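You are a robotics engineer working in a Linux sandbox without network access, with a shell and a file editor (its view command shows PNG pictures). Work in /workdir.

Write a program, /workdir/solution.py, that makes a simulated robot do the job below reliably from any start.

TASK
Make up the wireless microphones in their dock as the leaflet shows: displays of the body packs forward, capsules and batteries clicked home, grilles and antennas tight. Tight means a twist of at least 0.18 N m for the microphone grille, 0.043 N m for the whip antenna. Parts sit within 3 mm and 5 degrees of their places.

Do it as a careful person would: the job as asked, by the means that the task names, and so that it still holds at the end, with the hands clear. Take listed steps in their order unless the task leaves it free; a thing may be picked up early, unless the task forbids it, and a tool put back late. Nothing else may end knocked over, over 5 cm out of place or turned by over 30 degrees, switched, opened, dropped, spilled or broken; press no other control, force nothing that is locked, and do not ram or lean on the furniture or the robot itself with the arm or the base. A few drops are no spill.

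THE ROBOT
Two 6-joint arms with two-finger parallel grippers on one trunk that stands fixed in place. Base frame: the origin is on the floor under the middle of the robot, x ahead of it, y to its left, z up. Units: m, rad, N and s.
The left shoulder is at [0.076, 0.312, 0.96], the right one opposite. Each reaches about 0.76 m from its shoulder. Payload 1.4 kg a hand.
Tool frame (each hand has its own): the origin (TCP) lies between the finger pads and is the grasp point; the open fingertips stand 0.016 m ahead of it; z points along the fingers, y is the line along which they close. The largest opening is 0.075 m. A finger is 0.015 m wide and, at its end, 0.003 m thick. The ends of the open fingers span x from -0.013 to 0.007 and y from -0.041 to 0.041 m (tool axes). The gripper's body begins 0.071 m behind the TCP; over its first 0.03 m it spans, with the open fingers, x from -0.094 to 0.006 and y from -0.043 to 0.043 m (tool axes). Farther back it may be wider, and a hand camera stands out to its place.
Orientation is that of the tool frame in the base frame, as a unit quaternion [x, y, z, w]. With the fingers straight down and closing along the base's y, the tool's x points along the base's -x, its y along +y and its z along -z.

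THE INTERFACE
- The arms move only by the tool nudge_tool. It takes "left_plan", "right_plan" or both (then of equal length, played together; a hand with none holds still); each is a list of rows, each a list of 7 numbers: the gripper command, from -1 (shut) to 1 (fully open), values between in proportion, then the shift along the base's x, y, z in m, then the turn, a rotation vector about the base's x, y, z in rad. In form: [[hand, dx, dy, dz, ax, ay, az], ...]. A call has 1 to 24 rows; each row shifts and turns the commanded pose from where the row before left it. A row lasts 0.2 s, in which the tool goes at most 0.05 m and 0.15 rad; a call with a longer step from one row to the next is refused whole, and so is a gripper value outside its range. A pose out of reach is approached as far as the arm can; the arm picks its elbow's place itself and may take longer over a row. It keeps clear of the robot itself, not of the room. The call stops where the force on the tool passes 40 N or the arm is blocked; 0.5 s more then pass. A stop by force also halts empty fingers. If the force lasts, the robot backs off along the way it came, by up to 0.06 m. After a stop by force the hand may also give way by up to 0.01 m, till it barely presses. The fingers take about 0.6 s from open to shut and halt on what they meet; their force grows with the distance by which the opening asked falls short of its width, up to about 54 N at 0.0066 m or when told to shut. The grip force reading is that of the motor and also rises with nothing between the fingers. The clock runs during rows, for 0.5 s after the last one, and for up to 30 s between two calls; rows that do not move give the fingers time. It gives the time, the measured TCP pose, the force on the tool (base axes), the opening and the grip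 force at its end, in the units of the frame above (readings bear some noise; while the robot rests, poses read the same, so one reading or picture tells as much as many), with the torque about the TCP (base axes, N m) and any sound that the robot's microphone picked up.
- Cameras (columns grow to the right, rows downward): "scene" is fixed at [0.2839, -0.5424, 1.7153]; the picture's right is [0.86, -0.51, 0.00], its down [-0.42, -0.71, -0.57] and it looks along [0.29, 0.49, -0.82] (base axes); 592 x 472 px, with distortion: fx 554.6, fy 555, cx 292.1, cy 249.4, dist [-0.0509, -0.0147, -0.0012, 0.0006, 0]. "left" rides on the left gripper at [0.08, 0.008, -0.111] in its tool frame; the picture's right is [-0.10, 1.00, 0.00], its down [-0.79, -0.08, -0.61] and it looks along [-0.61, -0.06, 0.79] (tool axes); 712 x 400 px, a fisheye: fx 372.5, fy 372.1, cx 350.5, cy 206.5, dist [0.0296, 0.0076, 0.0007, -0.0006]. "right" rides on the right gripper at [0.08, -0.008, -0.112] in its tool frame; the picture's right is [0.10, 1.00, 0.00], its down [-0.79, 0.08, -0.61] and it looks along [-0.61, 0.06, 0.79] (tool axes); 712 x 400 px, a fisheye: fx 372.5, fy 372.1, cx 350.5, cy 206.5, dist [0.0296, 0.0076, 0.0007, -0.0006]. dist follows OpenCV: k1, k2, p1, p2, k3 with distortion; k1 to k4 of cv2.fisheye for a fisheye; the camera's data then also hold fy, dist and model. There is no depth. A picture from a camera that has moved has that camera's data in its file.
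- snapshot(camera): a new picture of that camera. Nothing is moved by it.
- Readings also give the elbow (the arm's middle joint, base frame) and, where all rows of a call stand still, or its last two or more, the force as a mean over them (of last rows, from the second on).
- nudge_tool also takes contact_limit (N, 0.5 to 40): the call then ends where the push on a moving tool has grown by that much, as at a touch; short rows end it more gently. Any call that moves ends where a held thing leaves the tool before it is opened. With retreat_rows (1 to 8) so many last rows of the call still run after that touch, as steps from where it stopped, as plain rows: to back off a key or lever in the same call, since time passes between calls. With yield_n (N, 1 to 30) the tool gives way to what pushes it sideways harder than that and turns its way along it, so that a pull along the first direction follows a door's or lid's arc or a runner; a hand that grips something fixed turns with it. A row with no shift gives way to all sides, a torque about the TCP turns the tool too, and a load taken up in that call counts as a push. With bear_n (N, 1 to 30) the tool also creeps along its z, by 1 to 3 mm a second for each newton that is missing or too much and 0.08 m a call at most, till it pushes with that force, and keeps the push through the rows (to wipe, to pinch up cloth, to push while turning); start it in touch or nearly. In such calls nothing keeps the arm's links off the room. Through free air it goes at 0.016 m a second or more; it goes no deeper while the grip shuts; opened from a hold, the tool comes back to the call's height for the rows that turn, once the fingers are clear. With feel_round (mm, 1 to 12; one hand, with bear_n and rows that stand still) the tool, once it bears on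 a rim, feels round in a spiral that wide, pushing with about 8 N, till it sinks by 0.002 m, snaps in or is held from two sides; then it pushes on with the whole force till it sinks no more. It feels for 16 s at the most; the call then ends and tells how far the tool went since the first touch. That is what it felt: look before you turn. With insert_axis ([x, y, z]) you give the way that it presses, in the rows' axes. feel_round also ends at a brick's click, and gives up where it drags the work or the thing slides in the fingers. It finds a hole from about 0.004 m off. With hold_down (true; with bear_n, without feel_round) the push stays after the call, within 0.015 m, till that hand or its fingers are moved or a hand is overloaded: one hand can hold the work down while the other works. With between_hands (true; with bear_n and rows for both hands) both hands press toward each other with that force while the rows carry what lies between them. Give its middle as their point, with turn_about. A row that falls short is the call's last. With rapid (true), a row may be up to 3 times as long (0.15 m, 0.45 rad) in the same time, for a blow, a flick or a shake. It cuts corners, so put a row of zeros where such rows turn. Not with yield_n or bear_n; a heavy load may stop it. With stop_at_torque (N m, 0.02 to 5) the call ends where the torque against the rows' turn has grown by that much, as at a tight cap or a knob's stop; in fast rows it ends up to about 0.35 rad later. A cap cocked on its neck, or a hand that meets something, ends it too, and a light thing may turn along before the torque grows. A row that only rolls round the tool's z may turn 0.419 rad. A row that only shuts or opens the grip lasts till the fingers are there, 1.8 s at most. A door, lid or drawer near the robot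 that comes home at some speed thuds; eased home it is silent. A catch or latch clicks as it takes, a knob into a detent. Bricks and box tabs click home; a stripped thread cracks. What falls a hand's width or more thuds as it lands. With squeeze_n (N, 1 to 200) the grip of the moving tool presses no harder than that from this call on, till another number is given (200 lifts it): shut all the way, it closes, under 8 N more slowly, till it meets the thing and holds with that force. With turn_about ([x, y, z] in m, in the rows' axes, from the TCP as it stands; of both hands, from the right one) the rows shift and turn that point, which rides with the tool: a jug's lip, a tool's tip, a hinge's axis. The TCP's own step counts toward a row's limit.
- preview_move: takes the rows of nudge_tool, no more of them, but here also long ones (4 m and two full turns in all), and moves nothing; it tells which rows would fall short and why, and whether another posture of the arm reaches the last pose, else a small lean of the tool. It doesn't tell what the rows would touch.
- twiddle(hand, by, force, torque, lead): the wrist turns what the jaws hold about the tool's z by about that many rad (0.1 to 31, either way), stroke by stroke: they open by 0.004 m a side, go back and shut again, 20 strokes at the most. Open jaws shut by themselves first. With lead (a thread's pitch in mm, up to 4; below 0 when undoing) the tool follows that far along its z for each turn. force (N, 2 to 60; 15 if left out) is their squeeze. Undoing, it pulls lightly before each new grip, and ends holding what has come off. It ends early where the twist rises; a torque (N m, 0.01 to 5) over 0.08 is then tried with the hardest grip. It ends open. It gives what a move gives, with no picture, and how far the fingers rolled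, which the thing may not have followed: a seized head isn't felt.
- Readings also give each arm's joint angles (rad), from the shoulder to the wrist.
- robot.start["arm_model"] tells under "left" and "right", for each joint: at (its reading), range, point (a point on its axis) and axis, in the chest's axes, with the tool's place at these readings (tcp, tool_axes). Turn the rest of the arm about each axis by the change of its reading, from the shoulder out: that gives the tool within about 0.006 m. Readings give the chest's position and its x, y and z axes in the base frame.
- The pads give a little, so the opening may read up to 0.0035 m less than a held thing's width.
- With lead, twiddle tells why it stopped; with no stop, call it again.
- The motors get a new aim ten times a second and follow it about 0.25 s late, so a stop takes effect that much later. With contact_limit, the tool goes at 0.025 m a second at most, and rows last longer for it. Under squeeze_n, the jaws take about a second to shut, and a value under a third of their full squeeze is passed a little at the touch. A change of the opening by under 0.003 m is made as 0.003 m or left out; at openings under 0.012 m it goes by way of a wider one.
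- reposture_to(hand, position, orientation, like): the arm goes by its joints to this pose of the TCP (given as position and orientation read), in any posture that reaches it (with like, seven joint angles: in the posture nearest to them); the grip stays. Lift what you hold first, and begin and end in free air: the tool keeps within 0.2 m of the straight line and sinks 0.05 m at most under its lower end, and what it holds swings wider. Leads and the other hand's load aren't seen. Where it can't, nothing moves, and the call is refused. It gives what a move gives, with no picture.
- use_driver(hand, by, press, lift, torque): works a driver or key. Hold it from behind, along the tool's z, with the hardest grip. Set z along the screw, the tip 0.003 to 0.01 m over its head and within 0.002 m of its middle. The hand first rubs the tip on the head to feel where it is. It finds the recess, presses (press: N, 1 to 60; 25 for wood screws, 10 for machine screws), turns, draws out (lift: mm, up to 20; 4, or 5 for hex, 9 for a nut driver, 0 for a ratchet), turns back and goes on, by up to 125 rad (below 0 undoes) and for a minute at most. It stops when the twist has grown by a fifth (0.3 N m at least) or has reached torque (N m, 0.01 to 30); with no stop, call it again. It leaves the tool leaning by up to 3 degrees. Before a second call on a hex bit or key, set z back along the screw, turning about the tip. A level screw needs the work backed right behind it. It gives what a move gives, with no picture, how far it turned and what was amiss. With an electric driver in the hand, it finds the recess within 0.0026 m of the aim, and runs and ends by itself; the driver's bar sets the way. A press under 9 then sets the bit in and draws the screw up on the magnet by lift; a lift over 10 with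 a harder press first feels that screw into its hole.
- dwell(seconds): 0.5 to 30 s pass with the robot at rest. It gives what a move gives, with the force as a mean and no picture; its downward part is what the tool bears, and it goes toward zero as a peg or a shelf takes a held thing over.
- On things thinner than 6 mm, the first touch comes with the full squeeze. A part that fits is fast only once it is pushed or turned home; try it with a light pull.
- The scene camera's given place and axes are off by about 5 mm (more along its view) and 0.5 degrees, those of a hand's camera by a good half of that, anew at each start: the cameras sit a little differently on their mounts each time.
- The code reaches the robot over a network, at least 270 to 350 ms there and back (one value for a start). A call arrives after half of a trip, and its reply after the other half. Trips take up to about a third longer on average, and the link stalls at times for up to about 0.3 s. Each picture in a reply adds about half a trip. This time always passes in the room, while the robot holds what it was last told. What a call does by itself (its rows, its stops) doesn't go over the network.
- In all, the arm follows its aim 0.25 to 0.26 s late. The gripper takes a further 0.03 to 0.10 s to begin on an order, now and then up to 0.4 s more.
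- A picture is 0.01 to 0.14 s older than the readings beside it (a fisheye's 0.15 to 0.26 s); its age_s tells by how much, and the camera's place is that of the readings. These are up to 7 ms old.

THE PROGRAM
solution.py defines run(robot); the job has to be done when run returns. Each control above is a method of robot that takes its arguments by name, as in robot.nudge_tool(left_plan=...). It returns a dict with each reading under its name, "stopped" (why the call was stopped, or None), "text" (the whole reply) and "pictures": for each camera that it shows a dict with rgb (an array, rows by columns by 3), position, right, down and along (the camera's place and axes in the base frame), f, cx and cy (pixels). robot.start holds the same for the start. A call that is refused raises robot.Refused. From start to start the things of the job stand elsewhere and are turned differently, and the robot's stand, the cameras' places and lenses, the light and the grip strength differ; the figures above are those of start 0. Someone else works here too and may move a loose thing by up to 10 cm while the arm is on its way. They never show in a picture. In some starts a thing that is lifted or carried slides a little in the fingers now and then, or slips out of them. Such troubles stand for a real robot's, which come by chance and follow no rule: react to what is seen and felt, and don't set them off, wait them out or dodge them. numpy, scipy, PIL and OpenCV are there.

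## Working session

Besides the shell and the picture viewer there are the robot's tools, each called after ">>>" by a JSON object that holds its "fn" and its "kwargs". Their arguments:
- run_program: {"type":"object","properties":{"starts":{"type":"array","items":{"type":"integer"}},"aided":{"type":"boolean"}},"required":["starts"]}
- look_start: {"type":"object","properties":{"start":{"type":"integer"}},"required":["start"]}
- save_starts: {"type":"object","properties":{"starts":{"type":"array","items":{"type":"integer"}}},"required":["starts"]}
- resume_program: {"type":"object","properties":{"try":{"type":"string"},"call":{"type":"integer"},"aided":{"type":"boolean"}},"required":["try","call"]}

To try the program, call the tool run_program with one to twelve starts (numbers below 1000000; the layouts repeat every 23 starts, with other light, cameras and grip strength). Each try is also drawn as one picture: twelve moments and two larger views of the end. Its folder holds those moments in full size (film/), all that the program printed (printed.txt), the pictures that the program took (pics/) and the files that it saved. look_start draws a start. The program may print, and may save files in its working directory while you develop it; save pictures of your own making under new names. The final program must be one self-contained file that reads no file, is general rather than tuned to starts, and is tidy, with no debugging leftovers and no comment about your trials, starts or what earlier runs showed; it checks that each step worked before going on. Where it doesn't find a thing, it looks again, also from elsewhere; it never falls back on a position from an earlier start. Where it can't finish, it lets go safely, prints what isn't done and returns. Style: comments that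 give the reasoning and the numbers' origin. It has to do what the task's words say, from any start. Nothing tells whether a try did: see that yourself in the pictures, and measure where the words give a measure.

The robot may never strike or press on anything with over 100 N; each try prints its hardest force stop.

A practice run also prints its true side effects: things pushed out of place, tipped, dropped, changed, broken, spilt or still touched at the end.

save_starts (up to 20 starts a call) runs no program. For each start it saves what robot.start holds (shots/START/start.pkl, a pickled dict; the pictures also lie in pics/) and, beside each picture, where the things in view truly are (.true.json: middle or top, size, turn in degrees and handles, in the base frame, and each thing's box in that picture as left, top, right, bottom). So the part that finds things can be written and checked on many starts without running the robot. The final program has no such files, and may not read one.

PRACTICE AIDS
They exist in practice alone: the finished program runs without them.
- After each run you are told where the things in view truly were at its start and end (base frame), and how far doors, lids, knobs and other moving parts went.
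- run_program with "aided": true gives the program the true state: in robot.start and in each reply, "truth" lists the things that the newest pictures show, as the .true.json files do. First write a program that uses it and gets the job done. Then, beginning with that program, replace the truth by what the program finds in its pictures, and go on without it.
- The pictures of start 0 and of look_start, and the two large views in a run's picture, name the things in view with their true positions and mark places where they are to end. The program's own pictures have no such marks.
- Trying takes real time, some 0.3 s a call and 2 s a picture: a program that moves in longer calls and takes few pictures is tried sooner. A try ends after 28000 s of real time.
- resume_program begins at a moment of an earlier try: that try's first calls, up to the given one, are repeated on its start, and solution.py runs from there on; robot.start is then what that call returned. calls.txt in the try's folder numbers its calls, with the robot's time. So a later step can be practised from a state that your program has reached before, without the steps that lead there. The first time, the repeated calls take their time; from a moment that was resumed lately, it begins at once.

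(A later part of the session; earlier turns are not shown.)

```bash
cd /workdir && python3 -c "
import pickle,numpy as np
L=pickle.load(open('runs/007_start0/log.pkl','rb'))
print(len(L)); 
for e in L[:4]: print({k:(type(v).__name__ if isinstance(v,(dict,list)) and len(v)>7 else v) for k,v in e.items()})
print(L[0]['r']['text'] if 'r' in L[0] else '')
for s in range(23):
    d=pickle.load(open(f'shots/{s}/start.pkl','rb')); print(s,d['chest position'],d['left_position'],d['left_contact_force'],end=' | ')
print(d.keys()); print(d['text'][:1500])
"; cat dev/an5.py | head -60
```

```text
112
{'h': 'right', 'cp': array([ 0.44866775, -0.15632529,  0.93248032]), 'cR': array([[-0.60914854, -0.70436862,  0.36442134],
       [-0.59266947,  0.70965212,  0.3809682 ],
       [-0.52695442,  0.01608482, -0.84974132]]), 'r': 'dict', 's': {'stopped': None, 'text': 'taken', 'taken': '', 'truth': [{'name': 'charging dock', 'centre': [0.701, 0.007, 0.765], 'size': [0.324, 0.1, 0.046], 'yaw': -65.0, 'tilt': 0, 'foot_top_z': [0.742, 0.788]}, {'name': 'microphone handle', 'centre': [0.58, 0.254, 0.758], 'size': [0.034, 0.034, 0.163], 'yaw': -97.0, 'tilt': 89, 'foot_top_z': [0.74, 0.776]}, {'name': 'red channel ring', 'centre': [0.485, 0.149, 0.748], 'size': [0.035, 0.035, 0.012], 'yaw': -174.0, 'tilt': 0, 'foot_top_z': [0.742, 0.754]}, {'name': 'microphone handle', 'centre': [0.582, 0.323, 0.758], 'size': [0.034, 0.034, 0.163], 'yaw': -93.0, 'tilt': 89, 'foot_top_z': [0.74, 0.776]}, {'name': 'blue channel ring', 'centre': [0.449, 0.246, 0.748], 'size': [0.035, 0.035, 0.012], 'yaw': 101.0, 'tilt': 0, 'foot_top_z': [0.742, 0.754]}, {'name': 'black body pack', 'centre': [0.752, -0.378, 0.786], 'size': [0.064, 0.028, 0.089], 'yaw': 175.0, 'tilt': 0, 'foot_top_z': [0.742, 0.831]}, {'name': 'beige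 body pack', 'centre': [0.537, -0.067, 0.786], 'size': [0.064, 0.028, 0.089], 'yaw': 158.0, 'tilt': 0, 'foot_top_z': [0.742, 0.831]}, {'name': 'microphone capsule', 'centre': [0.464, 0.332, 0.752], 'size': [0.02, 0.02, 0.026], 'yaw': 98.0, 'tilt': 90, 'foot_top_z': [0.742, 0.762]}, {'name': 'microphone grille', 'centre': [0.476, 0.038, 0.77], 'size': [0.047, 0.047, 0.056], 'yaw': 42.0, 'tilt': 0, 'foot_top_z': [0.742, 0.798]}, {'name': 'microphone capsule', 'centre': [0.56, 0.097, 0.752], 'size': [0.02, 0.02, 0.026], 'yaw': 179.0, 'tilt': 90, 'foot_top_z': [0.742, 0.762]}, {'name': 'microphone grille', 'centre': [0.531, -0.157, 0.77], 'size': [0.047, 0.047, 0.056], 'yaw': -52.0, 'tilt': 0, 'foot_top_z': [0.742, 0.798]}, {'name': 'whip antenna', 'centre': [0.541, -0.245, 0.788], 'size': [0.013, 0.013, 0.084], 'yaw': -82.0, 'tilt': 0, 'foot_top_z': [0.746, 0.83]}, {'name': 'slim battery', 'centre': [0.45, -0.159, 0.749], 'size': [0.036, 0.014, 0.063], 'yaw': 22.0, 'tilt': 90, 'foot_top_z': [0.742, 0.756]}, {'name': 'whip antenna', 'centre': [0.547, -0.285, 0.788], 'size': [0.013, 0.013, 0.084], 'yaw': -82.0, 'tilt': 0, 'foot_top_z': [0.746, 0.83]}, {'name': 'slim battery', 'centre': [0.449, -0.261, 0.749], 'size': [0.036, 0.014, 0.063], 'yaw': -128.0, 'tilt': 90, 'foot_top_z': [0.742, 0.756]}, {'name': 'parts holder', 'centre': [0.55, -0.307, 0.75], 'size': [0.168, 0.056, 0.016], 'yaw': -82.0, 'tilt': 0, 'foot_top_z': [0.742, 0.758]}], 'pictures': {'right': {'position': array([ 0.3627, -0.2553,  0.9861]), 'right': array([-0.7557,  0.6541, -0.0342]), 'down': array([0.2111, 0.2927, 0.9326]), 'along': array([ 0.6201,  0.6975, -0.3593]), 'f': 372.5, 'cx': 350.5, 'cy': 206.5, 'fy': 372.1, 'dist': array([ 0.0296,  0.0076,  0.0007, -0.0006]), 'model': 'fisheye', 'age_s': 0.234, 'rgb':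 array([[[ 41,  52,  47],
        [ 41,  52,  47],
        [ 42,  53,  47],
        ...,
        [138, 140, 135],
        [140, 142, 136],
        [142, 142, 137]],

       [[ 42,  52,  48],
        [ 41,  53,  47],
        [ 43,  54,  48],
        ...,
        [139, 141, 137],
        [140, 141, 137],
        [142, 145, 139]],

       [[ 41,  53,  48],
        [ 44,  54,  48],
        [ 44,  53,  47],
        ...,
        [142, 143, 138],
        [142, 142, 137],
        [140, 144, 137]],

       ...,

       [[143, 145, 136],
        [143, 144, 136],
        [141, 141, 135],
        ...,
        [ 26,  27,  25],
        [ 23,  23,  22],
        [ 26,  26,  25]],

       [[143, 145, 138],
        [143, 145, 138],
        [143, 144, 137],
        ...,
        [ 23,  22,  22],
        [ 22,  22,  23],
        [ 19,  20,  22]],

       [[148, 150, 140],
        [144, 147, 138],
        [143, 144, 135],
        ...,
        [ 22,  24,  24],
        [ 22,  23,  25],
        [ 20,  23,  26]]], shape=(400, 712, 3), dtype=uint8)}}}}
{'h': 'right', 'cp': array([ 0.40607087, -0.24265681,  0.95523679]), 'cR': array([[-0.99698041,  0.0342141 ,  0.06970988],
       [ 0.03606022,  0.99902682,  0.02539845],
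       [-0.06877305,  0.02783551, -0.99724393]]), 'r': 'dict', 's': {'stopped': None, 'text': 'taken', 'taken': '', 'truth': [{'name': 'charging dock', 'centre': [0.701, 0.007, 0.765], 'size': [0.324, 0.1, 0.046], 'yaw': -65.0, 'tilt': 0, 'foot_top_z': [0.742, 0.788]}, {'name': 'microphone handle', 'centre': [0.58, 0.254, 0.758], 'size': [0.034, 0.034, 0.163], 'yaw': -97.0, 'tilt': 89, 'foot_top_z': [0.74, 0.776]}, {'name': 'red channel ring', 'centre': [0.485, 0.149, 0.748], 'size': [0.035, 0.035, 0.012], 'yaw': -174.0, 'tilt': 0, 'foot_top_z': [0.742, 0.754]}, {'name': 'microphone handle', 'centre': [0.582, 0.323, 0.758], 'size': [0.034, 0.034, 0.163], 'yaw': -93.0, 'tilt': 89, 'foot_top_z': [0.74, 0.776]}, {'name': 'blue channel ring', 'centre': [0.449, 0.246, 0.748], 'size': [0.035, 0.035, 0.012], 'yaw': 101.0, 'tilt': 0, 'foot_top_z': [0.742, 0.754]}, {'name': 'black body pack', 'centre': [0.752, -0.378, 0.786], 'size': [0.064, 0.028, 0.089], 'yaw': 175.0, 'tilt': 0, 'foot_top_z': [0.742, 0.831]}, {'name': 'beige body pack', 'centre': [0.537, -0.067, 0.786], 'size': [0.064, 0.028, 0.089], 'yaw': 158.0, 'tilt': 0, 'foot_top_z': [0.742, 0.831]}, {'name': 'microphone capsule', 'centre': [0.464, 0.332, 0.752], 'size': [0.02, 0.02, 0.026], 'yaw': 98.0, 'tilt': 90, 'foot_top_z': [0.742, 0.762]}, {'name': 'microphone grille', 'centre': [0.476, 0.038, 0.77], 'size': [0.047, 0.047, 0.056], 'yaw': 42.0, 'tilt': 0, 'foot_top_z': [0.742, 0.798]}, {'name': 'microphone capsule', 'centre': [0.56, 0.097, 0.752], 'size': [0.02, 0.02, 0.026], 'yaw': 179.0, 'tilt': 90, 'foot_top_z': [0.742, 0.762]}, {'name': 'microphone grille', 'centre': [0.531, -0.157, 0.77], 'size': [0.047, 0.047, 0.056], 'yaw': -52.0, 'tilt': 0, 'foot_top_z': [0.742, 0.798]}, {'name': 'whip antenna', 'centre': [0.541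, -0.245, 0.788], 'size': [0.013, 0.013, 0.084], 'yaw': -82.0, 'tilt': 0, 'foot_top_z': [0.746, 0.83]}, {'name': 'slim battery', 'centre': [0.45, -0.159, 0.749], 'size': [0.036, 0.014, 0.063], 'yaw': 22.0, 'tilt': 90, 'foot_top_z': [0.742, 0.756]}, {'name': 'whip antenna', 'centre': [0.547, -0.285, 0.788], 'size': [0.013, 0.013, 0.084], 'yaw': -82.0, 'tilt': 0, 'foot_top_z': [0.746, 0.83]}, {'name': 'slim battery', 'centre': [0.449, -0.261, 0.749], 'size': [0.036, 0.014, 0.063], 'yaw': -128.0, 'tilt': 90, 'foot_top_z': [0.742, 0.756]}, {'name': 'parts holder', 'centre': [0.55, -0.307, 0.75], 'size': [0.168, 0.056, 0.016], 'yaw': -82.0, 'tilt': 0, 'foot_top_z': [0.742, 0.758]}], 'pictures': {'right': {'position': array([ 0.3158, -0.2516,  1.0616]), 'right': array([-0.0724,  0.9971,  0.0227]), 'down': array([0.7404, 0.0384, 0.6711]), 'along': array([ 0.6683,  0.0654, -0.7411]), 'f': 372.5, 'cx': 350.5, 'cy': 206.5, 'fy': 372.1, 'dist': array([ 0.0296,  0.0076,  0.0007, -0.0006]), 'model': 'fisheye', 'age_s': 0.211, 'rgb': array([[[167, 171, 161],
        [167, 171, 160],
        [158, 161, 149],
        ...,
        [139, 141, 135],
        [137, 141, 133],
        [137, 140, 134]],

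       [[165, 169, 160],
        [167, 170, 162],
        [160, 163, 155],
        ...,
        [139, 143, 135],
        [139, 143, 135],
        [137, 141, 134]],

       [[167, 170, 161],
        [168, 171, 161],
        [163, 167, 158],
        ...,
        [141, 145, 137],
        [142, 146, 138],
        [139, 143, 137]],

       ...,

       [[ 50,  55,  59],
        [ 56,  61,  66],
        [ 58,  63,  70],
        ...,
        [ 79,  60,  69],
        [ 51,  41,  45],
        [ 51,  47,  49]],

       [[ 51,  58,  61],
        [ 56,  61,  67],
        [ 58,  63,  69],
        ...,
        [ 48,  40,  45],
        [ 41,  39,  42],
        [ 39,  38,  42]],

       [[ 50,  58,  60],
        [ 55,  61,  66],
        [ 63,  68,  73],
        ...,
        [ 38,  38,  39],
        [ 30,  33,  34],
        [ 31,  33,  35]]], shape=(400, 712, 3), dtype=uint8)}}}}
{'h': 'right', 'cp': array([ 0.54018908, -0.15272755,  0.95492021]), 'cR': array([[-0.63142489,  0.07981859,  0.77131809],
       [ 0.27103264,  0.95466841,  0.12308342],
       [-0.72652867,  0.28677032, -0.62443484]]), 'r': 'dict', 's': {'stopped': None, 'text': 'taken', 'taken': '', 'truth': [{'name': 'charging dock', 'centre': [0.701, 0.007, 0.765], 'size': [0.324, 0.1, 0.046], 'yaw': -65.0, 'tilt': 0, 'foot_top_z': [0.742, 0.788]}, {'name': 'microphone handle', 'centre': [0.58, 0.254, 0.758], 'size': [0.034, 0.034, 0.163], 'yaw': -97.0, 'tilt': 89, 'foot_top_z': [0.74, 0.776]}, {'name': 'red channel ring', 'centre': [0.485, 0.149, 0.748], 'size': [0.035, 0.035, 0.012], 'yaw': -174.0, 'tilt': 0, 'foot_top_z': [0.742, 0.754]}, {'name': 'microphone handle', 'centre': [0.582, 0.323, 0.758], 'size': [0.034, 0.034, 0.163], 'yaw': -93.0, 'tilt': 89, 'foot_top_z': [0.74, 0.776]}, {'name': 'blue channel ring', 'centre':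 [0.449, 0.246, 0.748], 'size': [0.035, 0.035, 0.012], 'yaw': 101.0, 'tilt': 0, 'foot_top_z': [0.742, 0.754]}, {'name': 'black body pack', 'centre': [0.752, -0.378, 0.786], 'size': [0.064, 0.028, 0.089], 'yaw': 175.0, 'tilt': 0, 'foot_top_z': [0.742, 0.831]}, {'name': 'beige body pack', 'centre': [0.537, -0.067, 0.786], 'size': [0.064, 0.028, 0.089], 'yaw': 158.0, 'tilt': 0, 'foot_top_z': [0.742, 0.831]}, {'name': 'microphone capsule', 'centre': [0.464, 0.332, 0.752], 'size': [0.02, 0.02, 0.026], 'yaw': 98.0, 'tilt': 90, 'foot_top_z': [0.742, 0.762]}, {'name': 'microphone grille', 'centre': [0.476, 0.038, 0.77], 'size': [0.047, 0.047, 0.056], 'yaw': 42.0, 'tilt': 0, 'foot_top_z': [0.742, 0.798]}, {'name': 'microphone capsule', 'centre': [0.56, 0.097, 0.752], 'size': [0.02, 0.02, 0.026], 'yaw': 179.0, 'tilt': 90, 'foot_top_z': [0.742, 0.762]}, {'name': 'microphone grille', 'centre': [0.531, -0.157, 0.77], 'size': [0.047, 0.047, 0.056], 'yaw': -52.0, 'tilt': 0, 'foot_top_z': [0.742, 0.798]}, {'name': 'whip antenna', 'centre': [0.541, -0.245, 0.788], 'size': [0.013, 0.013, 0.084], 'yaw': -82.0, 'tilt': 0, 'foot_top_z': [0.746, 0.83]}, {'name': 'slim battery', 'centre': [0.45, -0.159, 0.749], 'size': [0.036, 0.014, 0.063], 'yaw': 22.0, 'tilt': 90, 'foot_top_z': [0.742, 0.756]}, {'name': 'whip antenna', 'centre': [0.547, -0.285, 0.788], 'size': [0.013, 0.013, 0.084], 'yaw': -82.0, 'tilt': 0, 'foot_top_z': [0.746, 0.83]}, {'name': 'slim battery', 'centre': [0.449, -0.261, 0.749], 'size': [0.036, 0.014, 0.063], 'yaw': -128.0, 'tilt': 90, 'foot_top_z': [0.742, 0.756]}, {'name': 'parts holder', 'centre': [0.55, -0.307, 0.75], 'size': [0.168, 0.056, 0.016], 'yaw': -82.0, 'tilt': 0, 'foot_top_z': [0.742, 0.758]}], 'pictures': {'right': {'position': array([ 0.4039, -0.1552,  0.9677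]), 'right': array([0.0104, 0.9755, 0.2196]), 'down': array([ 0.0258, -0.2199,  0.9752]), 'along': array([ 0.9996, -0.0045, -0.0275]), 'f': 372.5, 'cx': 350.5, 'cy': 206.5, 'fy': 372.1, 'dist': array([ 0.0296,  0.0076,  0.0007, -0.0006]), 'model': 'fisheye', 'age_s': 0.216, 'rgb': array([[[122, 165, 144],
        [121, 162, 142],
        [120, 158, 139],
        ...,
        [106, 141, 125],
        [109, 143, 126],
        [110, 144, 128]],

       [[121, 161, 142],
        [121, 161, 142],
        [119, 159, 140],
        ...,
        [107, 142, 126],
        [108, 142, 125],
        [109, 147, 130]],

       [[121, 160, 141],
        [123, 162, 144],
        [121, 160, 142],
        ...,
        [113, 148, 129],
        [108, 144, 127],
        [108, 146, 126]],

       ...,

       [[145, 148, 141],
        [146, 146, 141],
        [148, 149, 143],
        ...,
        [ 58,  61,  59],
        [ 58,  60,  60],
        [ 62,  63,  62]],

       [[147, 148, 141],
        [147, 148, 143],
        [149, 151, 144],
        ...,
        [ 57,  61,  60],
        [ 60,  62,  62],
        [ 65,  67,  67]],

       [[140, 142, 134],
        [147, 148, 141],
        [150, 152, 142],
        ...,
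        [ 58,  61,  60],
        [ 58,  59,  59],
        [ 62,  63,  62]]], shape=(400, 712, 3), dtype=uint8)}}}}
{'h': 'right', 'cp': array([ 0.36360103, -0.18810059,  0.99990148]), 'cR': array([[-0.92860702, -0.33199735,  0.16573098],
       [-0.31309022,  0.94074805,  0.13025982],
       [-0.19915702,  0.06907144, -0.97753037]]), 'r': 'dict', 's': {'stopped': None, 'text': 'taken', 'taken': '', 'truth': [{'name': 'charging dock', 'centre': [0.701, 0.007, 0.765], 'size': [0.324, 0.1, 0.046], 'yaw': -65.0, 'tilt': 0, 'foot_top_z': [0.742, 0.788]}, {'name': 'microphone handle', 'centre': [0.58, 0.254, 0.758], 'size': [0.034, 0.034, 0.163], 'yaw': -97.0, 'tilt': 89, 'foot_top_z': [0.74, 0.776]}, {'name': 'red channel ring', 'centre': [0.485, 0.149, 0.748], 'size': [0.035, 0.035, 0.012], 'yaw': -174.0, 'tilt': 0, 'foot_top_z': [0.742, 0.754]}, {'name': 'microphone handle', 'centre': [0.582, 0.323, 0.758], 'size': [0.034, 0.034, 0.163], 'yaw': -93.0, 'tilt': 89, 'foot_top_z': [0.74, 0.776]}, {'name': 'blue channel ring', 'centre': [0.449, 0.246, 0.748], 'size': [0.035, 0.035, 0.012], 'yaw': 101.0, 'tilt': 0, 'foot_top_z': [0.742, 0.754]}, {'name': 'black body pack', 'centre': [0.752, -0.378, 0.786], 'size': [0.064, 0.028, 0.089], 'yaw': 175.0, 'tilt': 0, 'foot_top_z': [0.742, 0.831]}, {'name': 'beige body pack', 'centre': [0.537, -0.067, 0.786], 'size': [0.064, 0.028, 0.089], 'yaw': 158.0, 'tilt': 0, 'foot_top_z': [0.742, 0.831]}, {'name': 'microphone capsule', 'centre': [0.464, 0.332, 0.752], 'size': [0.02, 0.02, 0.026], 'yaw': 98.0, 'tilt': 90, 'foot_top_z': [0.742, 0.762]}, {'name': 'microphone grille', 'centre': [0.476, 0.038, 0.77], 'size': [0.047, 0.047, 0.056], 'yaw': 42.0, 'tilt': 0, 'foot_top_z': [0.742, 0.798]}, {'name': 'microphone capsule', 'centre': [0.56, 0.097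, 0.752], 'size': [0.02, 0.02, 0.026], 'yaw': 179.0, 'tilt': 90, 'foot_top_z': [0.742, 0.762]}, {'name': 'microphone grille', 'centre': [0.531, -0.157, 0.77], 'size': [0.047, 0.047, 0.056], 'yaw': -52.0, 'tilt': 0, 'foot_top_z': [0.742, 0.798]}, {'name': 'whip antenna', 'centre': [0.541, -0.245, 0.788], 'size': [0.013, 0.013, 0.084], 'yaw': -82.0, 'tilt': 0, 'foot_top_z': [0.746, 0.83]}, {'name': 'slim battery', 'centre': [0.45, -0.159, 0.749], 'size': [0.036, 0.014, 0.063], 'yaw': 22.0, 'tilt': 90, 'foot_top_z': [0.742, 0.756]}, {'name': 'whip antenna', 'centre': [0.547, -0.285, 0.788], 'size': [0.013, 0.013, 0.084], 'yaw': -82.0, 'tilt': 0, 'foot_top_z': [0.746, 0.83]}, {'name': 'slim battery', 'centre': [0.449, -0.261, 0.749], 'size': [0.036, 0.014, 0.063], 'yaw': -128.0, 'tilt': 90, 'foot_top_z': [0.742, 0.756]}, {'name': 'parts holder', 'centre': [0.55, -0.307, 0.75], 'size': [0.168, 0.056, 0.016], 'yaw': -82.0, 'tilt': 0, 'foot_top_z': [0.742, 0.758]}], 'pictures': {'right': {'position': array([ 0.2751, -0.2375,  1.0915]), 'right': array([-0.4092,  0.9113,  0.0452]), 'down': array([0.6119, 0.2373, 0.7545]), 'along': array([ 0.6769,  0.3364, -0.6547]), 'f': 372.5, 'cx': 350.5, 'cy': 206.5, 'fy': 372.1, 'dist': array([ 0.0296,  0.0076,  0.0007, -0.0006]), 'model': 'fisheye', 'age_s': 0.21, 'rgb': array([[[133, 174, 151],
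        [132, 173, 150],
        [129, 169, 148],
        ...,
        [ 36,  38,  34],
        [ 33,  35,  34],
        [ 36,  37,  36]],

       [[132, 172, 150],
        [129, 170, 147],
        [129, 170, 147],
        ...,
        [ 36,  37,  36],
        [ 33,  35,  35],
        [ 34,  34,  33]],

       [[132, 171, 150],
        [129, 169, 147],
        [131, 173, 149],
        ...,
        [ 33,  34,  33],
        [ 32,  34,  33],
        [ 33,  32,  33]],

       ...,

       [[ 72,  81,  91],
        [ 80,  83,  81],
        [107,  98,  66],
        ...,
        [103, 104,  91],
        [106, 109,  95],
        [116, 119, 107]],

       [[ 75,  85,  92],
        [ 85,  87,  78],
        [122, 111,  70],
        ...,
        [120, 123, 111],
        [107, 110,  98],
        [ 97,  97,  85]],

       [[ 73,  83,  89],
        [ 86,  86,  74],
        [131, 119,  72],
        ...,
        [ 93,  94,  83],
        [104, 103,  93],
        [112, 109,  98]]], shape=(400, 712, 3), dtype=uint8)}}}}
import sys; sys.path.insert(0,'dev')
from kin import *; from track0 import *
import pickle
from scipy.optimize import least_squares
np.set_printoptions(precision=1,suppress=True,linewidth=200)
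P=pickle.load(open('dev/poses.pkl','rb')); I=[0,1,3,4,5,6]
def jac(h,q):
    J=np.zeros((6,6)); p1,R1=fk(h,q)
    for k,j in enumerate(I):
        dq=np.zeros(7); dq[j]=1e-5; p2,R2=fk(h,q+dq); J[:3,k]=(p2-p1)/1e-5; J[3:,k]=Rot.from_matrix(R2@R1.T).as_rotvec()/1e-5
    return J
for run in ('start17','start0'):
  for h in ('right','left'):
    E=[e for e in P if e['run'].endswith(run) and e['h']==h and e['cp'] is not None]
    print(run,h,len(E)); rows={k:[] for k in ('tool','joint','lag','grav','base')}; Y=[]
    for e in E:
        r=e['r']; Tt=pose4(Rot.from_quat(r[h+'_orientation']).as_matrix(),r[h+'_position'])
        q=ik(h,Tt[:3,3],Tt[:3,:3])[0]; lag=(ik(h,e['cp'],e['cR'])[0]-q)[I]; e['q']=q; e['lag']=lag
        g=gap(e['T'],e['read']); Wh=np.linalg.cholesky(np.linalg.inv(e['cov']+np.diag([.0003]*3+[.0008]*3)**2)).T
        d=e['read'][:3,3]-Tt[:3,3]; S=np.eye(6); S[:3,3:]=-np.cross(np.eye(3),d); R=Tt[:3,:3]; J=jac(h,q)
        RR=np.zeros((6,6)); RR[:3,:3]=RR[3:,3:]=R
        rows['tool'].append(Wh@S@RR); rows['joint'].append(Wh@S@J); rows['lag'].append(Wh@S@J*np.tanh(lag/0.003))
        f=q[1]+q[3]-.24; a=q[1]+q[3]+q[4]; tg=np.array([0,np.sin(q[1])+.7*np.sin(f)+.3*np.sin(a),.7*np.sin(f)+.3*np.sin(a),np.sin(a),np.cos(a)*np.cos(q[5]),0])
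        rows['grav'].append(Wh@S@J*tg); Y.append(Wh@g); e['Wh']=Wh; e['S']=S; e['J']=J
    Y=np.concatenate(Y)
    for ks in (['tool'],['joint'],['tool','joint'],['tool','joint','lag'],['tool','joint','grav'],['tool','joint','lag','grav']):
        A=np.hstack([np.vstack(rows[k]) for k in ks]); x=np.linalg.solve(A.T@A+np.eye(A.shape[1])/0.02**2,A.T@Y); res=Y-A@x
        print('  ',ks,'rms %.2f'%np.sqrt(np.mean(res**2)),x*1000)
        if ks==['tool','joint'] and run=='start17' and h=='right':
            for e,rr in zip(E,res.reshape(-1,6)): print('       ',e['q'][I].round(2).tolist(),'lag',(e['lag']*1000).round(),'res joints',np.linalg.solve(e['Wh']@e['S']@e['J'],rr)*1000)Traceback (most recent call last):
  File "<string>", line 6, in <module>
    print(L[0]['r']['text'] if 'r' in L[0] else '')
          ~~~~~~~~~^^^^^^^^
KeyError: 'text'
```

```bash
cd /workdir && cat > dev/an9.py <<'E'
import sys; sys.path.insert(0,'dev')
from kin import *; from track0 import *
import pickle
np.set_printoptions(precision=2,suppress=True,linewidth=200)
I=[0,1,3,4,5,6]
def jac(h,q):
    J=np.zeros((6,6)); p1,R1=fk(h,q)
    for k,j in enumerate(I):
        dq=np.zeros(7); dq[j]=1e-5; p2,R2=fk(h,q+dq); J[:3,k]=(p2-p1)/1e-5; J[3:,k]=Rot.from_matrix(R2@R1.T).as_rotvec()/1e-5
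    return J
for run in ('007_start0','007_start17'):
  L=pickle.load(open(f'runs/{run}/log.pkl','rb'))
  for h in ('right','left'):
    E=[e for e in L if e.get('h')==h and e.get('cp') is not None and 'r' in e]
    D=[];TAU=[];FE=[]
    for e in E:
        r=e['r']; R=Rot.from_quat(r[h+'_orientation']).as_matrix(); p=np.array(r[h+'_position'])
        q=ik(h,p,R)[0]; lag=(ik(h,e['cp'],e['cR'])[0]-q)[I]
        if np.abs(lag).max()>0.04: continue
        D.append(lag); TAU.append(jac(h,q).T@np.r_[r[h+'_contact_force'],r[h+'_wrist_torque']]); FE.append((q-r[h+'_joint angles'])[I])
    D=np.array(D);TAU=np.array(TAU);FE=np.array(FE)
    print(run,h,len(D),'ik-read',FE.mean(0)*1000,FE.std(0)*1000)
    for j in range(6):
        A=np.c_[D[:,j],np.ones(len(D))]; x=np.linalg.lstsq(A,TAU[:,j],rcond=None)[0]
        print('  j',j,'K,c',x,'res %.3f'%np.std(TAU[:,j]-A@x),'lag pct',np.percentile(D[:,j]*1000,[5,15,30,50,70,85,95]))
for s in range(23):
    d=pickle.load(open(f'shots/{s}/start.pkl','rb')); print(s,d['chest position'],end=' | ')
print([k for k in d])
E
python3 dev/an9.py
```

```text
007_start0 right 54 ik-read [-0.03  0.15 -0.2  -0.13  0.08 -0.53] [0.82 1.04 1.92 1.6  1.09 1.03]
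  j 0 K,c [-9.84 -0.01] res 0.290 lag pct [-9.13 -5.68 -3.96 -1.61  2.19  3.48  4.96]
  j 1 K,c [17.22  0.05] res 0.494 lag pct [-22.24 -17.98 -12.09  -8.42   1.03   6.64  11.57]
  j 2 K,c [-63.93   0.25] res 0.866 lag pct [-12.61  -5.6    1.61   8.55  12.33  19.66  25.06]
  j 3 K,c [37.1   0.05] res 0.807 lag pct [-16.3  -14.29  -8.06  -4.84  -0.84   2.22   4.59]
  j 4 K,c [0.56 0.01] res 0.115 lag pct [-11.32  -8.31  -5.95  -1.52   2.85   5.57   6.37]
  j 5 K,c [-3.42 -0.01] res 0.073 lag pct [-9.73 -6.45 -4.18 -1.24  3.4   4.86  6.26]
007_start0 left 56 ik-read [-0.02  0.26 -0.32  0.01 -0.06  0.08] [0.73 1.16 1.9  1.6  1.28 1.08]
  j 0 K,c [-40.21   0.01] res 0.250 lag pct [-6.25 -2.24 -1.45 -0.13  3.35  5.21  6.01]
  j 1 K,c [22.9   0.21] res 0.429 lag pct [-20.54 -17.51 -12.47  -2.16   4.3    9.38  13.39]
  j 2 K,c [-66.38   0.43] res 0.964 lag pct [-14.98  -7.51  -1.76   2.03   7.86  11.05  19.61]
  j 3 K,c [58.86  0.29] res 0.841 lag pct [-9.43 -6.84 -4.71 -2.16  0.97  3.78  6.92]
  j 4 K,c [ 2.19 -0.  ] res 0.118 lag pct [-6.46 -4.83 -2.32  0.45  3.45  4.55  6.22]
  j 5 K,c [-5.63 -0.01] res 0.084 lag pct [-10.69  -8.4   -5.18  -2.45   1.48   4.25   7.97]
007_start17 right 56 ik-read [-0.17  0.4  -0.42  0.03 -0.12 -0.16] [0.79 1.   1.85 1.51 1.06 0.92]
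  j 0 K,c [-13.31  -0.  ] res 0.245 lag pct [-8.19 -4.75 -2.94 -0.04  3.    5.22  6.9 ]
  j 1 K,c [8.35 0.07] res 0.590 lag pct [-19.7  -16.7  -12.42  -7.17   2.68   8.49  13.5 ]
  j 2 K,c [-56.62   0.22] res 1.002 lag pct [-13.87  -8.01   1.8    8.92  13.77  17.28  20.95]
  j 3 K,c [34.    0.03] res 0.830 lag pct [-15.45 -13.66 -11.4   -5.72  -1.9    3.23   8.85]
  j 4 K,c [-0.38  0.01] res 0.110 lag pct [-8.38 -5.8  -2.82  1.58  3.82  6.56  7.88]
  j 5 K,c [-4.22 -0.01] res 0.072 lag pct [-9.48 -4.41 -2.44  0.09  4.42  5.55  6.4 ]
007_start17 left 56 ik-read [-0.09  0.23 -0.05 -0.19 -0.05  0.01] [0.67 1.26 1.77 1.67 0.97 0.93]
  j 0 K,c [-13.17   0.  ] res 0.292 lag pct [-4.91 -3.84 -2.11 -0.71  2.2   3.81  5.04]
  j 1 K,c [24.81  0.24] res 0.418 lag pct [-20.42 -16.64 -13.82   1.88   5.78  10.35  13.22]
  j 2 K,c [-98.88   0.67] res 0.788 lag pct [-10.94  -6.68  -3.71   2.82   8.11  14.61  19.34]
  j 3 K,c [47.49  0.43] res 0.903 lag pct [-15.97 -12.28  -7.24  -4.02   0.46   4.6    7.39]
  j 4 K,c [-3.7  -0.01] res 0.126 lag pct [-8.52 -6.03 -3.55  0.7   3.19  5.5   8.02]
  j 5 K,c [-7. -0.] res 0.098 lag pct [-10.27  -7.66  -6.13  -4.68   0.93   3.28   5.81]
0 [0.0, 0.0001, 0.9599] | 1 [-0.0001, 0.0001, 0.9599] | 2 [-0.0001, -0.0001, 0.96] | 3 [0.0001, 0.0001, 0.96] | 4 [0.0001, -0.0001, 0.96] | 5 [0.0, 0.0001, 0.96] | 6 [-0.0002, 0.0001, 0.9599] | 7 [-0.0001, -0.0, 0.9599] | 8 [0.0, -0.0001, 0.96] | 9 [-0.0, -0.0, 0.9599] | 10 [-0.0, -0.0001, 0.9599] | 11 [0.0001, -0.0001, 0.9602] | 12 [0.0, 0.0001, 0.96] | 13 [-0.0, 0.0001, 0.9599] | 14 [-0.0002, -0.0001, 0.96] | 15 [0.0001, -0.0, 0.9598] | 16 [-0.0002, 0.0001, 0.9601] | 17 [-0.0001, 0.0001, 0.9601] | 18 [0.0002, 0.0001, 0.96] | 19 [-0.0001, 0.0001, 0.9599] | 20 [-0.0001, 0.0001, 0.9601] | 21 [0.0001, -0.0001, 0.96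] | 22 [0.0002, -0.0, 0.9599] | ['stopped', 'text', 'time', 'left_position', 'left_orientation', 'left_contact_force', 'left_wrist_torque', 'left_width', 'left_grasp_force', 'left_joint angles', 'left_elbow', 'right_position', 'right_orientation', 'right_contact_force', 'right_wrist_torque', 'right_width', 'right_grasp_force', 'right_joint angles', 'right_elbow', 'chest position', 'chest axes', 'pictures', 'arm_model']
```

```bash
mkdir -p /workdir/src && cd /workdir && cat > src/a_geometry.py <<'E'
import numpy as np
import cv2
from scipy.spatial import ConvexHull
from scipy.spatial.transform import Rotation

# ----------------------------------------------------------------------------
# Poses: 4 x 4 matrices, or stacks of them
# ----------------------------------------------------------------------------
MM = 0.001
DEG = np.pi / 180
UP = np.array([0.0, 0.0, 1.0])


def shift(*xyz):
    p = np.asarray(xyz[0], float) if len(xyz) == 1 else np.stack(np.broadcast_arrays(*xyz), -1)
    T = np.zeros(p.shape[:-1] + (4, 4)) + np.eye(4)
    T[..., :3, 3] = p
    return T


def turn(axis, angle):
    angle = np.asarray(angle, float)
    i, j = (axis + 1) % 3, (axis + 2) % 3
    T = np.zeros(angle.shape + (4, 4)) + np.eye(4)
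    T[..., i, i] = T[..., j, j] = np.cos(angle)
    T[..., j, i] = np.sin(angle)
    T[..., i, j] = -np.sin(angle)
    return T


def rot_x(angle):
    return turn(0, angle)


def rot_y(angle):
    return turn(1, angle)


def rot_z(angle):
    return turn(2, angle)


def pose(R, p):
    T = shift(p)
    T[..., :3, :3] = R
    return T


def inverse(T):
    R = np.swapaxes(T[..., :3, :3], -1, -2)
    return pose(R, -(R @ T[..., :3, 3:])[..., 0])


def place(T, points):
    return np.asarray(points, float) @ np.swapaxes(T[..., :3, :3], -1, -2) + (
        T[..., None, :3, 3] if T.ndim > 2 else T[:3, 3])


def unit(v):
    v = np.asarray(v, float)
    return v / (np.linalg.norm(v, axis=-1, keepdims=True) + 1e-12)


def small_move(d):
    """The pose of a shift d[:3] and a rotation vector d[3:]."""
    return pose(Rotation.from_rotvec(d[3:]).as_matrix(), d[:3])


def gap(A, B):
    """Shift and rotation vector, in base axes, that lead from pose B to pose A."""
    return np.r_[A[:3, 3] - B[:3, 3], Rotation.from_matrix(A[:3, :3] @ B[:3, :3].T).as_rotvec()]


def moved(T, d):
    """T after a shift and a turn about its own origin, both in base axes."""
    return pose(Rotation.from_rotvec(d[3:]).as_matrix() @ T[:3, :3], T[:3, 3] + d[:3])


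def wrap(angle):
    return (angle + np.pi) % (2 * np.pi) - np.pi


def angle_between(a, b):
    return np.arccos(np.clip(np.sum(unit(a) * unit(b), -1), -1, 1))


# ----------------------------------------------------------------------------
# The arm. The numbers are those of robot.start["arm_model"]: a turntable,
# three parallel joints (shoulder, elbow, pitch), a sideways joint and a roll.
# ----------------------------------------------------------------------------
BASE = {'left': np.array([0.06, 0.3, 0.96]), 'right': np.array([0.06, -0.3, 0.96])}
SHOULDER_OUT, UPPER_ARM, FOREARM, WRIST_LINK = 0.02, 0.264, 0.2522, 0.0738
ELBOW_BEND = 0.2402
TCP_FROM_WRIST = np.array([0.044, 0.0, 0.1665])
JOINT_LOW = np.array([-2.5, -1.536, ELBOW_BEND, -1.536, -1.536, -2.059])
JOINT_HIGH = np.array([2.5, 2.059, 3.054, 1.536, 1.536, 2.059])
DOWN = np.diag([-1.0, 1.0, -1.0, 1.0])


def joints_for(side, T):
    """Joint angles for tool poses. Out of reach, the elbow reads below its range."""
    R = T[..., :3, :3]
    w = T[..., :3, 3] - R @ TCP_FROM_WRIST - BASE[side]
    heading = np.arctan2(w[..., 1], w[..., 0])
    R = rot_z(-heading)[..., :3, :3] @ R
    sideways = np.arcsin(np.clip(R[..., 1, 2], -1, 1))
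    pitch = np.arctan2(R[..., 0, 2], R[..., 2, 2]) % (2 * np.pi)
    roll = np.arctan2(R[..., 1, 0], R[..., 1, 1])
    r = np.hypot(w[..., 0], w[..., 1]) - SHOULDER_OUT - WRIST_LINK * np.sin(pitch)
    z = w[..., 2] - WRIST_LINK * np.cos(pitch)
    cos = (r * r + z * z - UPPER_ARM ** 2 - FOREARM ** 2) / (2 * UPPER_ARM * FOREARM)
    bend = np.arccos(np.clip(cos, -1, 1))
    shoulder = np.arctan2(r, z) - np.arctan2(FOREARM * np.sin(bend), UPPER_ARM + FOREARM * np.cos(bend))
    elbow = bend + ELBOW_BEND - np.maximum(cos - 1, 0)
    return np.stack([heading, shoulder, elbow, pitch - shoulder - elbow, sideways, roll], -1)


def arm_frames(side, q):
    """Frames at the shoulder, elbow, pitch joint, wrist centre and TCP."""
    q = np.moveaxis(np.asarray(q, float), -1, 0)
    shoulder = shift(BASE[side]) @ rot_z(q[0]) @ shift(SHOULDER_OUT, 0, 0) @ rot_y(q[1])
    elbow = shoulder @ shift(0, 0, UPPER_ARM) @ rot_y(q[2] - ELBOW_BEND)
    pitch = elbow @ shift(0, 0, FOREARM) @ rot_y(q[3] + ELBOW_BEND)
    wrist = pitch @ shift(0, 0, WRIST_LINK) @ rot_x(-q[4])
    return shoulder, elbow, pitch, wrist, wrist @ rot_z(q[5]) @ shift(TCP_FROM_WRIST)


def tool_at(side, q):
    return arm_frames(side, q)[-1]


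def jacobian(side, q):
    """Shift and turn of the tool, in base axes, for each joint."""
    shoulder, elbow, pitch, wrist, tool = arm_frames(side, q)
    axes = np.array([UP, shoulder[:3, 1], elbow[:3, 1], pitch[:3, 1], -wrist[:3, 0], wrist[:3, 2]])
    points = np.array([BASE[side]] + [f[:3, 3] for f in (shoulder, elbow, pitch, wrist, wrist)])
    return np.vstack([np.cross(axes, tool[:3, 3] - points).T, axes.T])


def joint_room(q):
    """How far the nearest joint is from the end of its range."""
    return np.minimum(q - JOINT_LOW, JOINT_HIGH - q).min(-1)


def leaning(heading, tilt):
    """The tool with level jaws, tilted from straight down toward that heading."""
    return rot_z(heading) @ rot_y(-np.asarray(tilt)) @ DOWN
E
cat > dev/t1.py <<'E'
import sys; sys.path[:0]=['dev','src']
from a_geometry import *
import kin
rng=np.random.default_rng(0)
for side in ('left','right'):
    for _ in range(3):
        q=np.array([0,.5,1.5,.5,0,0])+rng.uniform(-.6,.6,6)
        T=tool_at(side,q); q7=kin.ik(side,T[:3,3],T[:3,:3])[0]
        J=jacobian(side,q); Jn=np.column_stack([gap(tool_at(side,q+1e-6*e),T)/1e-6 for e in np.eye(6)])
        print(np.abs(joints_for(side,T)-q).max(),q.round(2),q7.round(2),np.abs(J-Jn).max())
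E
python3 dev/t1.py
cat > dev/x2.py <<'E'
import pickle
def rd(r,h): return pose(Rotation.from_quat(r[h+'_orientation']).as_matrix(),r[h+'_position'])
def run(robot):
    aim={h:rd(robot.start,h) for h in BASE}; log=[]
    def go(qs,pad=0):
        plans={}
        n=max(int(np.ceil(np.abs(qs[h]-joints_for(h,aim[h])).max()/0.06)) for h in BASE); n=min(max(n,1),24)
        for h in BASE:
            q0=joints_for(h,aim[h]); rows=[]
            for k in range(1,n+1):
                T=tool_at(h,q0+(qs[h]-q0)*k/n); rows.append([1,*gap(T,aim[h])]); aim[h]=T
            plans[h+'_plan']=rows+[[1,0,0,0,0,0,0]]*pad
        r=robot.nudge_tool(**plans)
        log.append({h:(qs[h].copy(),joints_for(h,rd(r,h)),r[h+'_contact_force'],r[h+'_wrist_torque'],r['stopped']) for h in BASE})
    for r,t,z in ((0.5,50,0.98),(0.66,70,0.98)):
        q={h:joints_for(h,shift(BASE[h][0]+r*np.cos(.3),BASE[h][1]+s*r*np.sin(.3),z)@leaning(s*.3,t*DEG)) for h,s in (('left',1),('right',-1))}
        go({h:q[h]-0.05 for h in BASE}); go(q)
        seq=[0,0]+list(np.arange(1,9)*1.0)+list(8-np.arange(1,15)*3.0)+list(-34+np.arange(1,15)*3.0)
        for s in seq: go({h:q[h]+s*MM for h in BASE})
        for k in range(3): go({h:q[h]+s*MM for h in BASE},pad=10)
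    pickle.dump(log,open('log.pkl','wb'))
E
cat src/a_geometry.py dev/x2.py > solution.py
```

```text
1.5543122344752192e-15 [ 0.16  0.22  0.95 -0.08  0.38  0.5 ] [-0.16  0.22  0.    0.95 -0.08  1.95 -0.5 ] 2.377032661815548e-07
5.551115123125783e-16 [ 0.13  0.78  1.55  1.02  0.38 -0.6 ] [-0.13  0.78  0.    1.55  1.02  1.95  0.6 ] 1.7461535359308833e-07
4.440892098500626e-16 [ 0.43 -0.06  1.78  0.11  0.44  0.05] [-0.43 -0.06  0.    1.78  0.11  2.01 -0.05] 2.0753155241526322e-07
8.881784197001252e-16 [-0.24  0.41  0.93  0.05  0.2   0.18] [-0.24  0.41  0.    0.93  0.05  1.37  0.18] 2.908245509969376e-07
1.3322676295501878e-15 [0.14 0.36 2.1  1.08 0.22 0.18] [0.14 0.36 0.   2.1  1.08 1.35 0.18] 1.7600002158446593e-07
6.661338147750939e-16 [ 0.23  0.37  1.06  0.77  0.03 -0.23] [ 0.23  0.37  0.    1.06  0.77  1.54 -0.23] 2.5328694813753216e-07
```

>>> {"fn": "run_program", "kwargs": {"starts": [17]}}

```text
start 17: the program crashed; ended at 6 s after 2 calls; force stops 0; side effects: none; picture: runs/010_start17/film.png
truly, at the start (base frame, m): charging dock middle [0.605, -0.018, 0.765], turned -88.0 degrees; microphone handle middle [0.477, 0.207, 0.758], turned -93.0 degrees; red channel ring middle [0.472, -0.031, 0.748], turned -81.0 degrees; microphone handle middle [0.658, 0.235, 0.758], turned -102.0 degrees; blue channel ring middle [0.409, 0.045, 0.748], turned 44.0 degrees; black body pack middle [0.696, -0.288, 0.786], turned -70.0 degrees; beige body pack middle [0.439, -0.49, 0.786], turned 59.0 degrees; microphone capsule middle [0.484, 0.026, 0.752], turned 101.0 degrees; microphone grille middle [0.455, -0.103, 0.77], turned -102.0 degrees; microphone capsule middle [0.458, 0.137, 0.752], turned 41.0 degrees; microphone grille middle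 [0.598, -0.286, 0.77], turned -166.0 degrees; whip antenna middle [0.489, -0.281, 0.788], turned -90.0 degrees; slim battery middle [0.422, -0.199, 0.749], turned -32.0 degrees; whip antenna middle [0.488, -0.321, 0.788], turned -90.0 degrees; slim battery middle [0.69, -0.389, 0.749], turned 143.0 degrees; parts holder middle [0.488, -0.343, 0.75], turned -90.0 degrees
truly, at the end (base frame, m): charging dock middle [0.605, -0.018, 0.765], turned -88.0 degrees; microphone handle middle [0.477, 0.207, 0.758], turned -93.0 degrees; red channel ring middle [0.472, -0.031, 0.748], turned -81.0 degrees; microphone handle middle [0.658, 0.235, 0.758], turned -102.0 degrees; blue channel ring middle [0.409, 0.045, 0.748], turned 44.0 degrees; black body pack middle [0.696, -0.288, 0.786], turned -70.0 degrees; beige body pack middle [0.439, -0.49, 0.786], turned 59.0 degrees; microphone capsule middle [0.484, 0.026, 0.752], turned 101.0 degrees; microphone grille middle [0.455, -0.103, 0.77], turned -102.0 degrees; microphone capsule middle [0.458, 0.137, 0.752], turned 41.0 degrees; microphone grille middle [0.598, -0.286, 0.77], turned -166.0 degrees; whip antenna middle [0.489, -0.281, 0.788], turned -90.0 degrees; slim battery middle [0.422, -0.199, 0.749], turned -32.0 degrees; whip antenna middle [0.488, -0.321, 0.788], turned -90.0 degrees; slim battery middle [0.69, -0.389, 0.749], turned 143.0 degrees; parts holder middle [0.488, -0.343, 0.75], turned -90.0 degrees
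Traceback (most recent call last):
  File "solution.py", line 164, in run
    go({h:q[h]-0.05 for h in BASE}); go(q)
                                     ~~^^^
  File "solution.py", line 160, in go
    r=robot.nudge_tool(**plans)
Refused: row 1 steps farther than a row can; nothing moved
```

```bash
cd /workdir && sed -i 's/max()\/0.06/max()\/0.04/' dev/x2.py && cat src/a_geometry.py dev/x2.py > solution.py
```

```text
(no output)
```

>>> {"fn": "run_program", "kwargs": {"starts": [17]}}

```text
start 17: the program ran to its end; ended at 113 s after 86 calls; force stops 0; side effects: none; picture: runs/011_start17/film.png
truly, at the start (base frame, m): charging dock middle [0.605, -0.018, 0.765], turned -88.0 degrees; microphone handle middle [0.477, 0.207, 0.758], turned -93.0 degrees; red channel ring middle [0.472, -0.031, 0.748], turned -81.0 degrees; microphone handle middle [0.658, 0.235, 0.758], turned -102.0 degrees; blue channel ring middle [0.409, 0.045, 0.748], turned 44.0 degrees; black body pack middle [0.696, -0.288, 0.786], turned -70.0 degrees; beige body pack middle [0.439, -0.49, 0.786], turned 59.0 degrees; microphone capsule middle [0.484, 0.026, 0.752], turned 101.0 degrees; microphone grille middle [0.455, -0.103, 0.77], turned -102.0 degrees; microphone capsule middle [0.458, 0.137, 0.752], turned 41.0 degrees; microphone grille middle [0.598, -0.286, 0.77], turned -166.0 degrees; whip antenna middle [0.489, -0.281, 0.788], turned -90.0 degrees; slim battery middle [0.422, -0.199, 0.749], turned -32.0 degrees; whip antenna middle [0.488, -0.321, 0.788], turned -90.0 degrees; slim battery middle [0.69, -0.389, 0.749], turned 143.0 degrees; parts holder middle [0.488, -0.343, 0.75], turned -90.0 degrees
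truly, at the end (base frame, m): charging dock middle [0.605, -0.018, 0.765], turned -88.0 degrees; microphone handle middle [0.477, 0.207, 0.758], turned -93.0 degrees; red channel ring middle [0.472, -0.031, 0.748], turned -81.0 degrees; microphone handle middle [0.658, 0.235, 0.758], turned -102.0 degrees; blue channel ring middle [0.409, 0.045, 0.748], turned 44.0 degrees; black body pack middle [0.696, -0.288, 0.786], turned -70.0 degrees; beige body pack middle [0.439, -0.49, 0.786], turned 59.0 degrees; microphone capsule middle [0.484, 0.026, 0.752], turned 101.0 degrees; microphone grille middle [0.455, -0.103, 0.77], turned -102.0 degrees; microphone capsule middle [0.458, 0.137, 0.752], turned 41.0 degrees; microphone grille middle [0.598, -0.286, 0.77], turned -166.0 degrees; whip antenna middle [0.489, -0.281, 0.788], turned -90.0 degrees; slim battery middle [0.422, -0.199, 0.749], turned -32.0 degrees; whip antenna middle [0.488, -0.321, 0.788], turned -90.0 degrees; slim battery middle [0.69, -0.389, 0.749], turned 143.0 degrees; parts holder middle [0.488, -0.343, 0.75], turned -90.0 degrees
```

```bash
cd /workdir && cat > dev/an10.py <<'E'
import pickle,numpy as np,sys
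import matplotlib; matplotlib.use('Agg'); import matplotlib.pyplot as plt
L=pickle.load(open('runs/011_start17/log.pkl','rb'))
f,ax=plt.subplots(4,6,figsize=(18,10))
for i,(h,k) in enumerate([(h,k) for h in ('left','right') for k in (0,1)]):
    E=L[k*43+1:k*43+43]; c=np.array([e[h][0] for e in E]); q=np.array([e[h][1] for e in E])
    for j in range(6):
        ax[i,j].plot((c[:,j]-c[0,j])*1e3,(q[:,j]-c[0,j])*1e3,'.-'); ax[i,j].plot([-34,8],[-34,8],'k:'); ax[i,j].grid()
plt.tight_layout(); plt.savefig('view/a.png',dpi=70)
E
python3 dev/an10.py 2>&1 | tail -1
```

```text
ModuleNotFoundError: No module named 'matplotlib'
```

```bash
cd /workdir && cat > dev/plot.py <<'E'
import numpy as np, cv2
COL=[(200,0,0),(0,140,0),(0,0,220),(200,120,0),(150,0,150),(0,150,150),(90,90,90)]
def panel(series,w=260,h=200,title=''):
    im=np.full((h,w,3),255,np.uint8); X=np.concatenate([np.asarray(s[0],float) for s in series]); Y=np.concatenate([np.asarray(s[1],float) for s in series])
    x0,x1,y0,y1=np.nanmin(X),np.nanmax(X)+1e-9,np.nanmin(Y),np.nanmax(Y)+1e-9
    f=lambda x,y:(int(35+(x-x0)/(x1-x0)*(w-42)),int(h-18-(y-y0)/(y1-y0)*(h-34)))
    if y0<0<y1: cv2.line(im,f(x0,0),f(x1,0),(200,200,200))
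    if x0<0<x1: cv2.line(im,f(0,y0),f(0,y1),(200,200,200))
    for k,s in enumerate(series):
        P=[f(x,y) for x,y in zip(s[0],s[1]) if np.isfinite(x+y)]
        if len(s)<3:
            for a,b in zip(P,P[1:]): cv2.line(im,a,b,COL[k%7],1,cv2.LINE_AA)
        for p in P: cv2.circle(im,p,1,COL[k%7],-1)
    for t,p in ((f'{y1:.3g}',(0,20)),(f'{y0:.3g}',(0,h-18)),(f'{x0:.3g}',(30,h-4)),(f'{x1:.3g}',(w-40,h-4)),(title,(45,11))): cv2.putText(im,t,p,0,0.36,(0,0,0),1,cv2.LINE_AA)
    return im
def save(panels,cols,path='view/a.png'):
    while len(panels)%cols: panels.append(np.full_like(panels[0],255))
    cv2.imwrite(path,np.vstack([np.hstack(panels[i:i+cols]) for i in range(0,len(panels),cols)])[...,::-1])
E
cat > dev/an10.py <<'E'
import pickle,numpy as np,sys
sys.path.insert(0,'dev'); from plot import *
L=pickle.load(open('runs/011_start17/log.pkl','rb')); P=[]
for i,(h,k) in enumerate([(h,k) for h in ('left','right') for k in (0,1)]):
    E=L[k*43+1:k*43+43]; c=np.array([e[h][0] for e in E]); q=np.array([e[h][1] for e in E])
    for j in range(6): P.append(panel([((c[:,j]-c[0,j])*1e3,(q[:,j]-c[0,j])*1e3),([-34,8],[-34,8])],title=f'{h} {k} j{j}'))
save(P,6)
E
python3 dev/an10.py
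```

```text
(no output)
```

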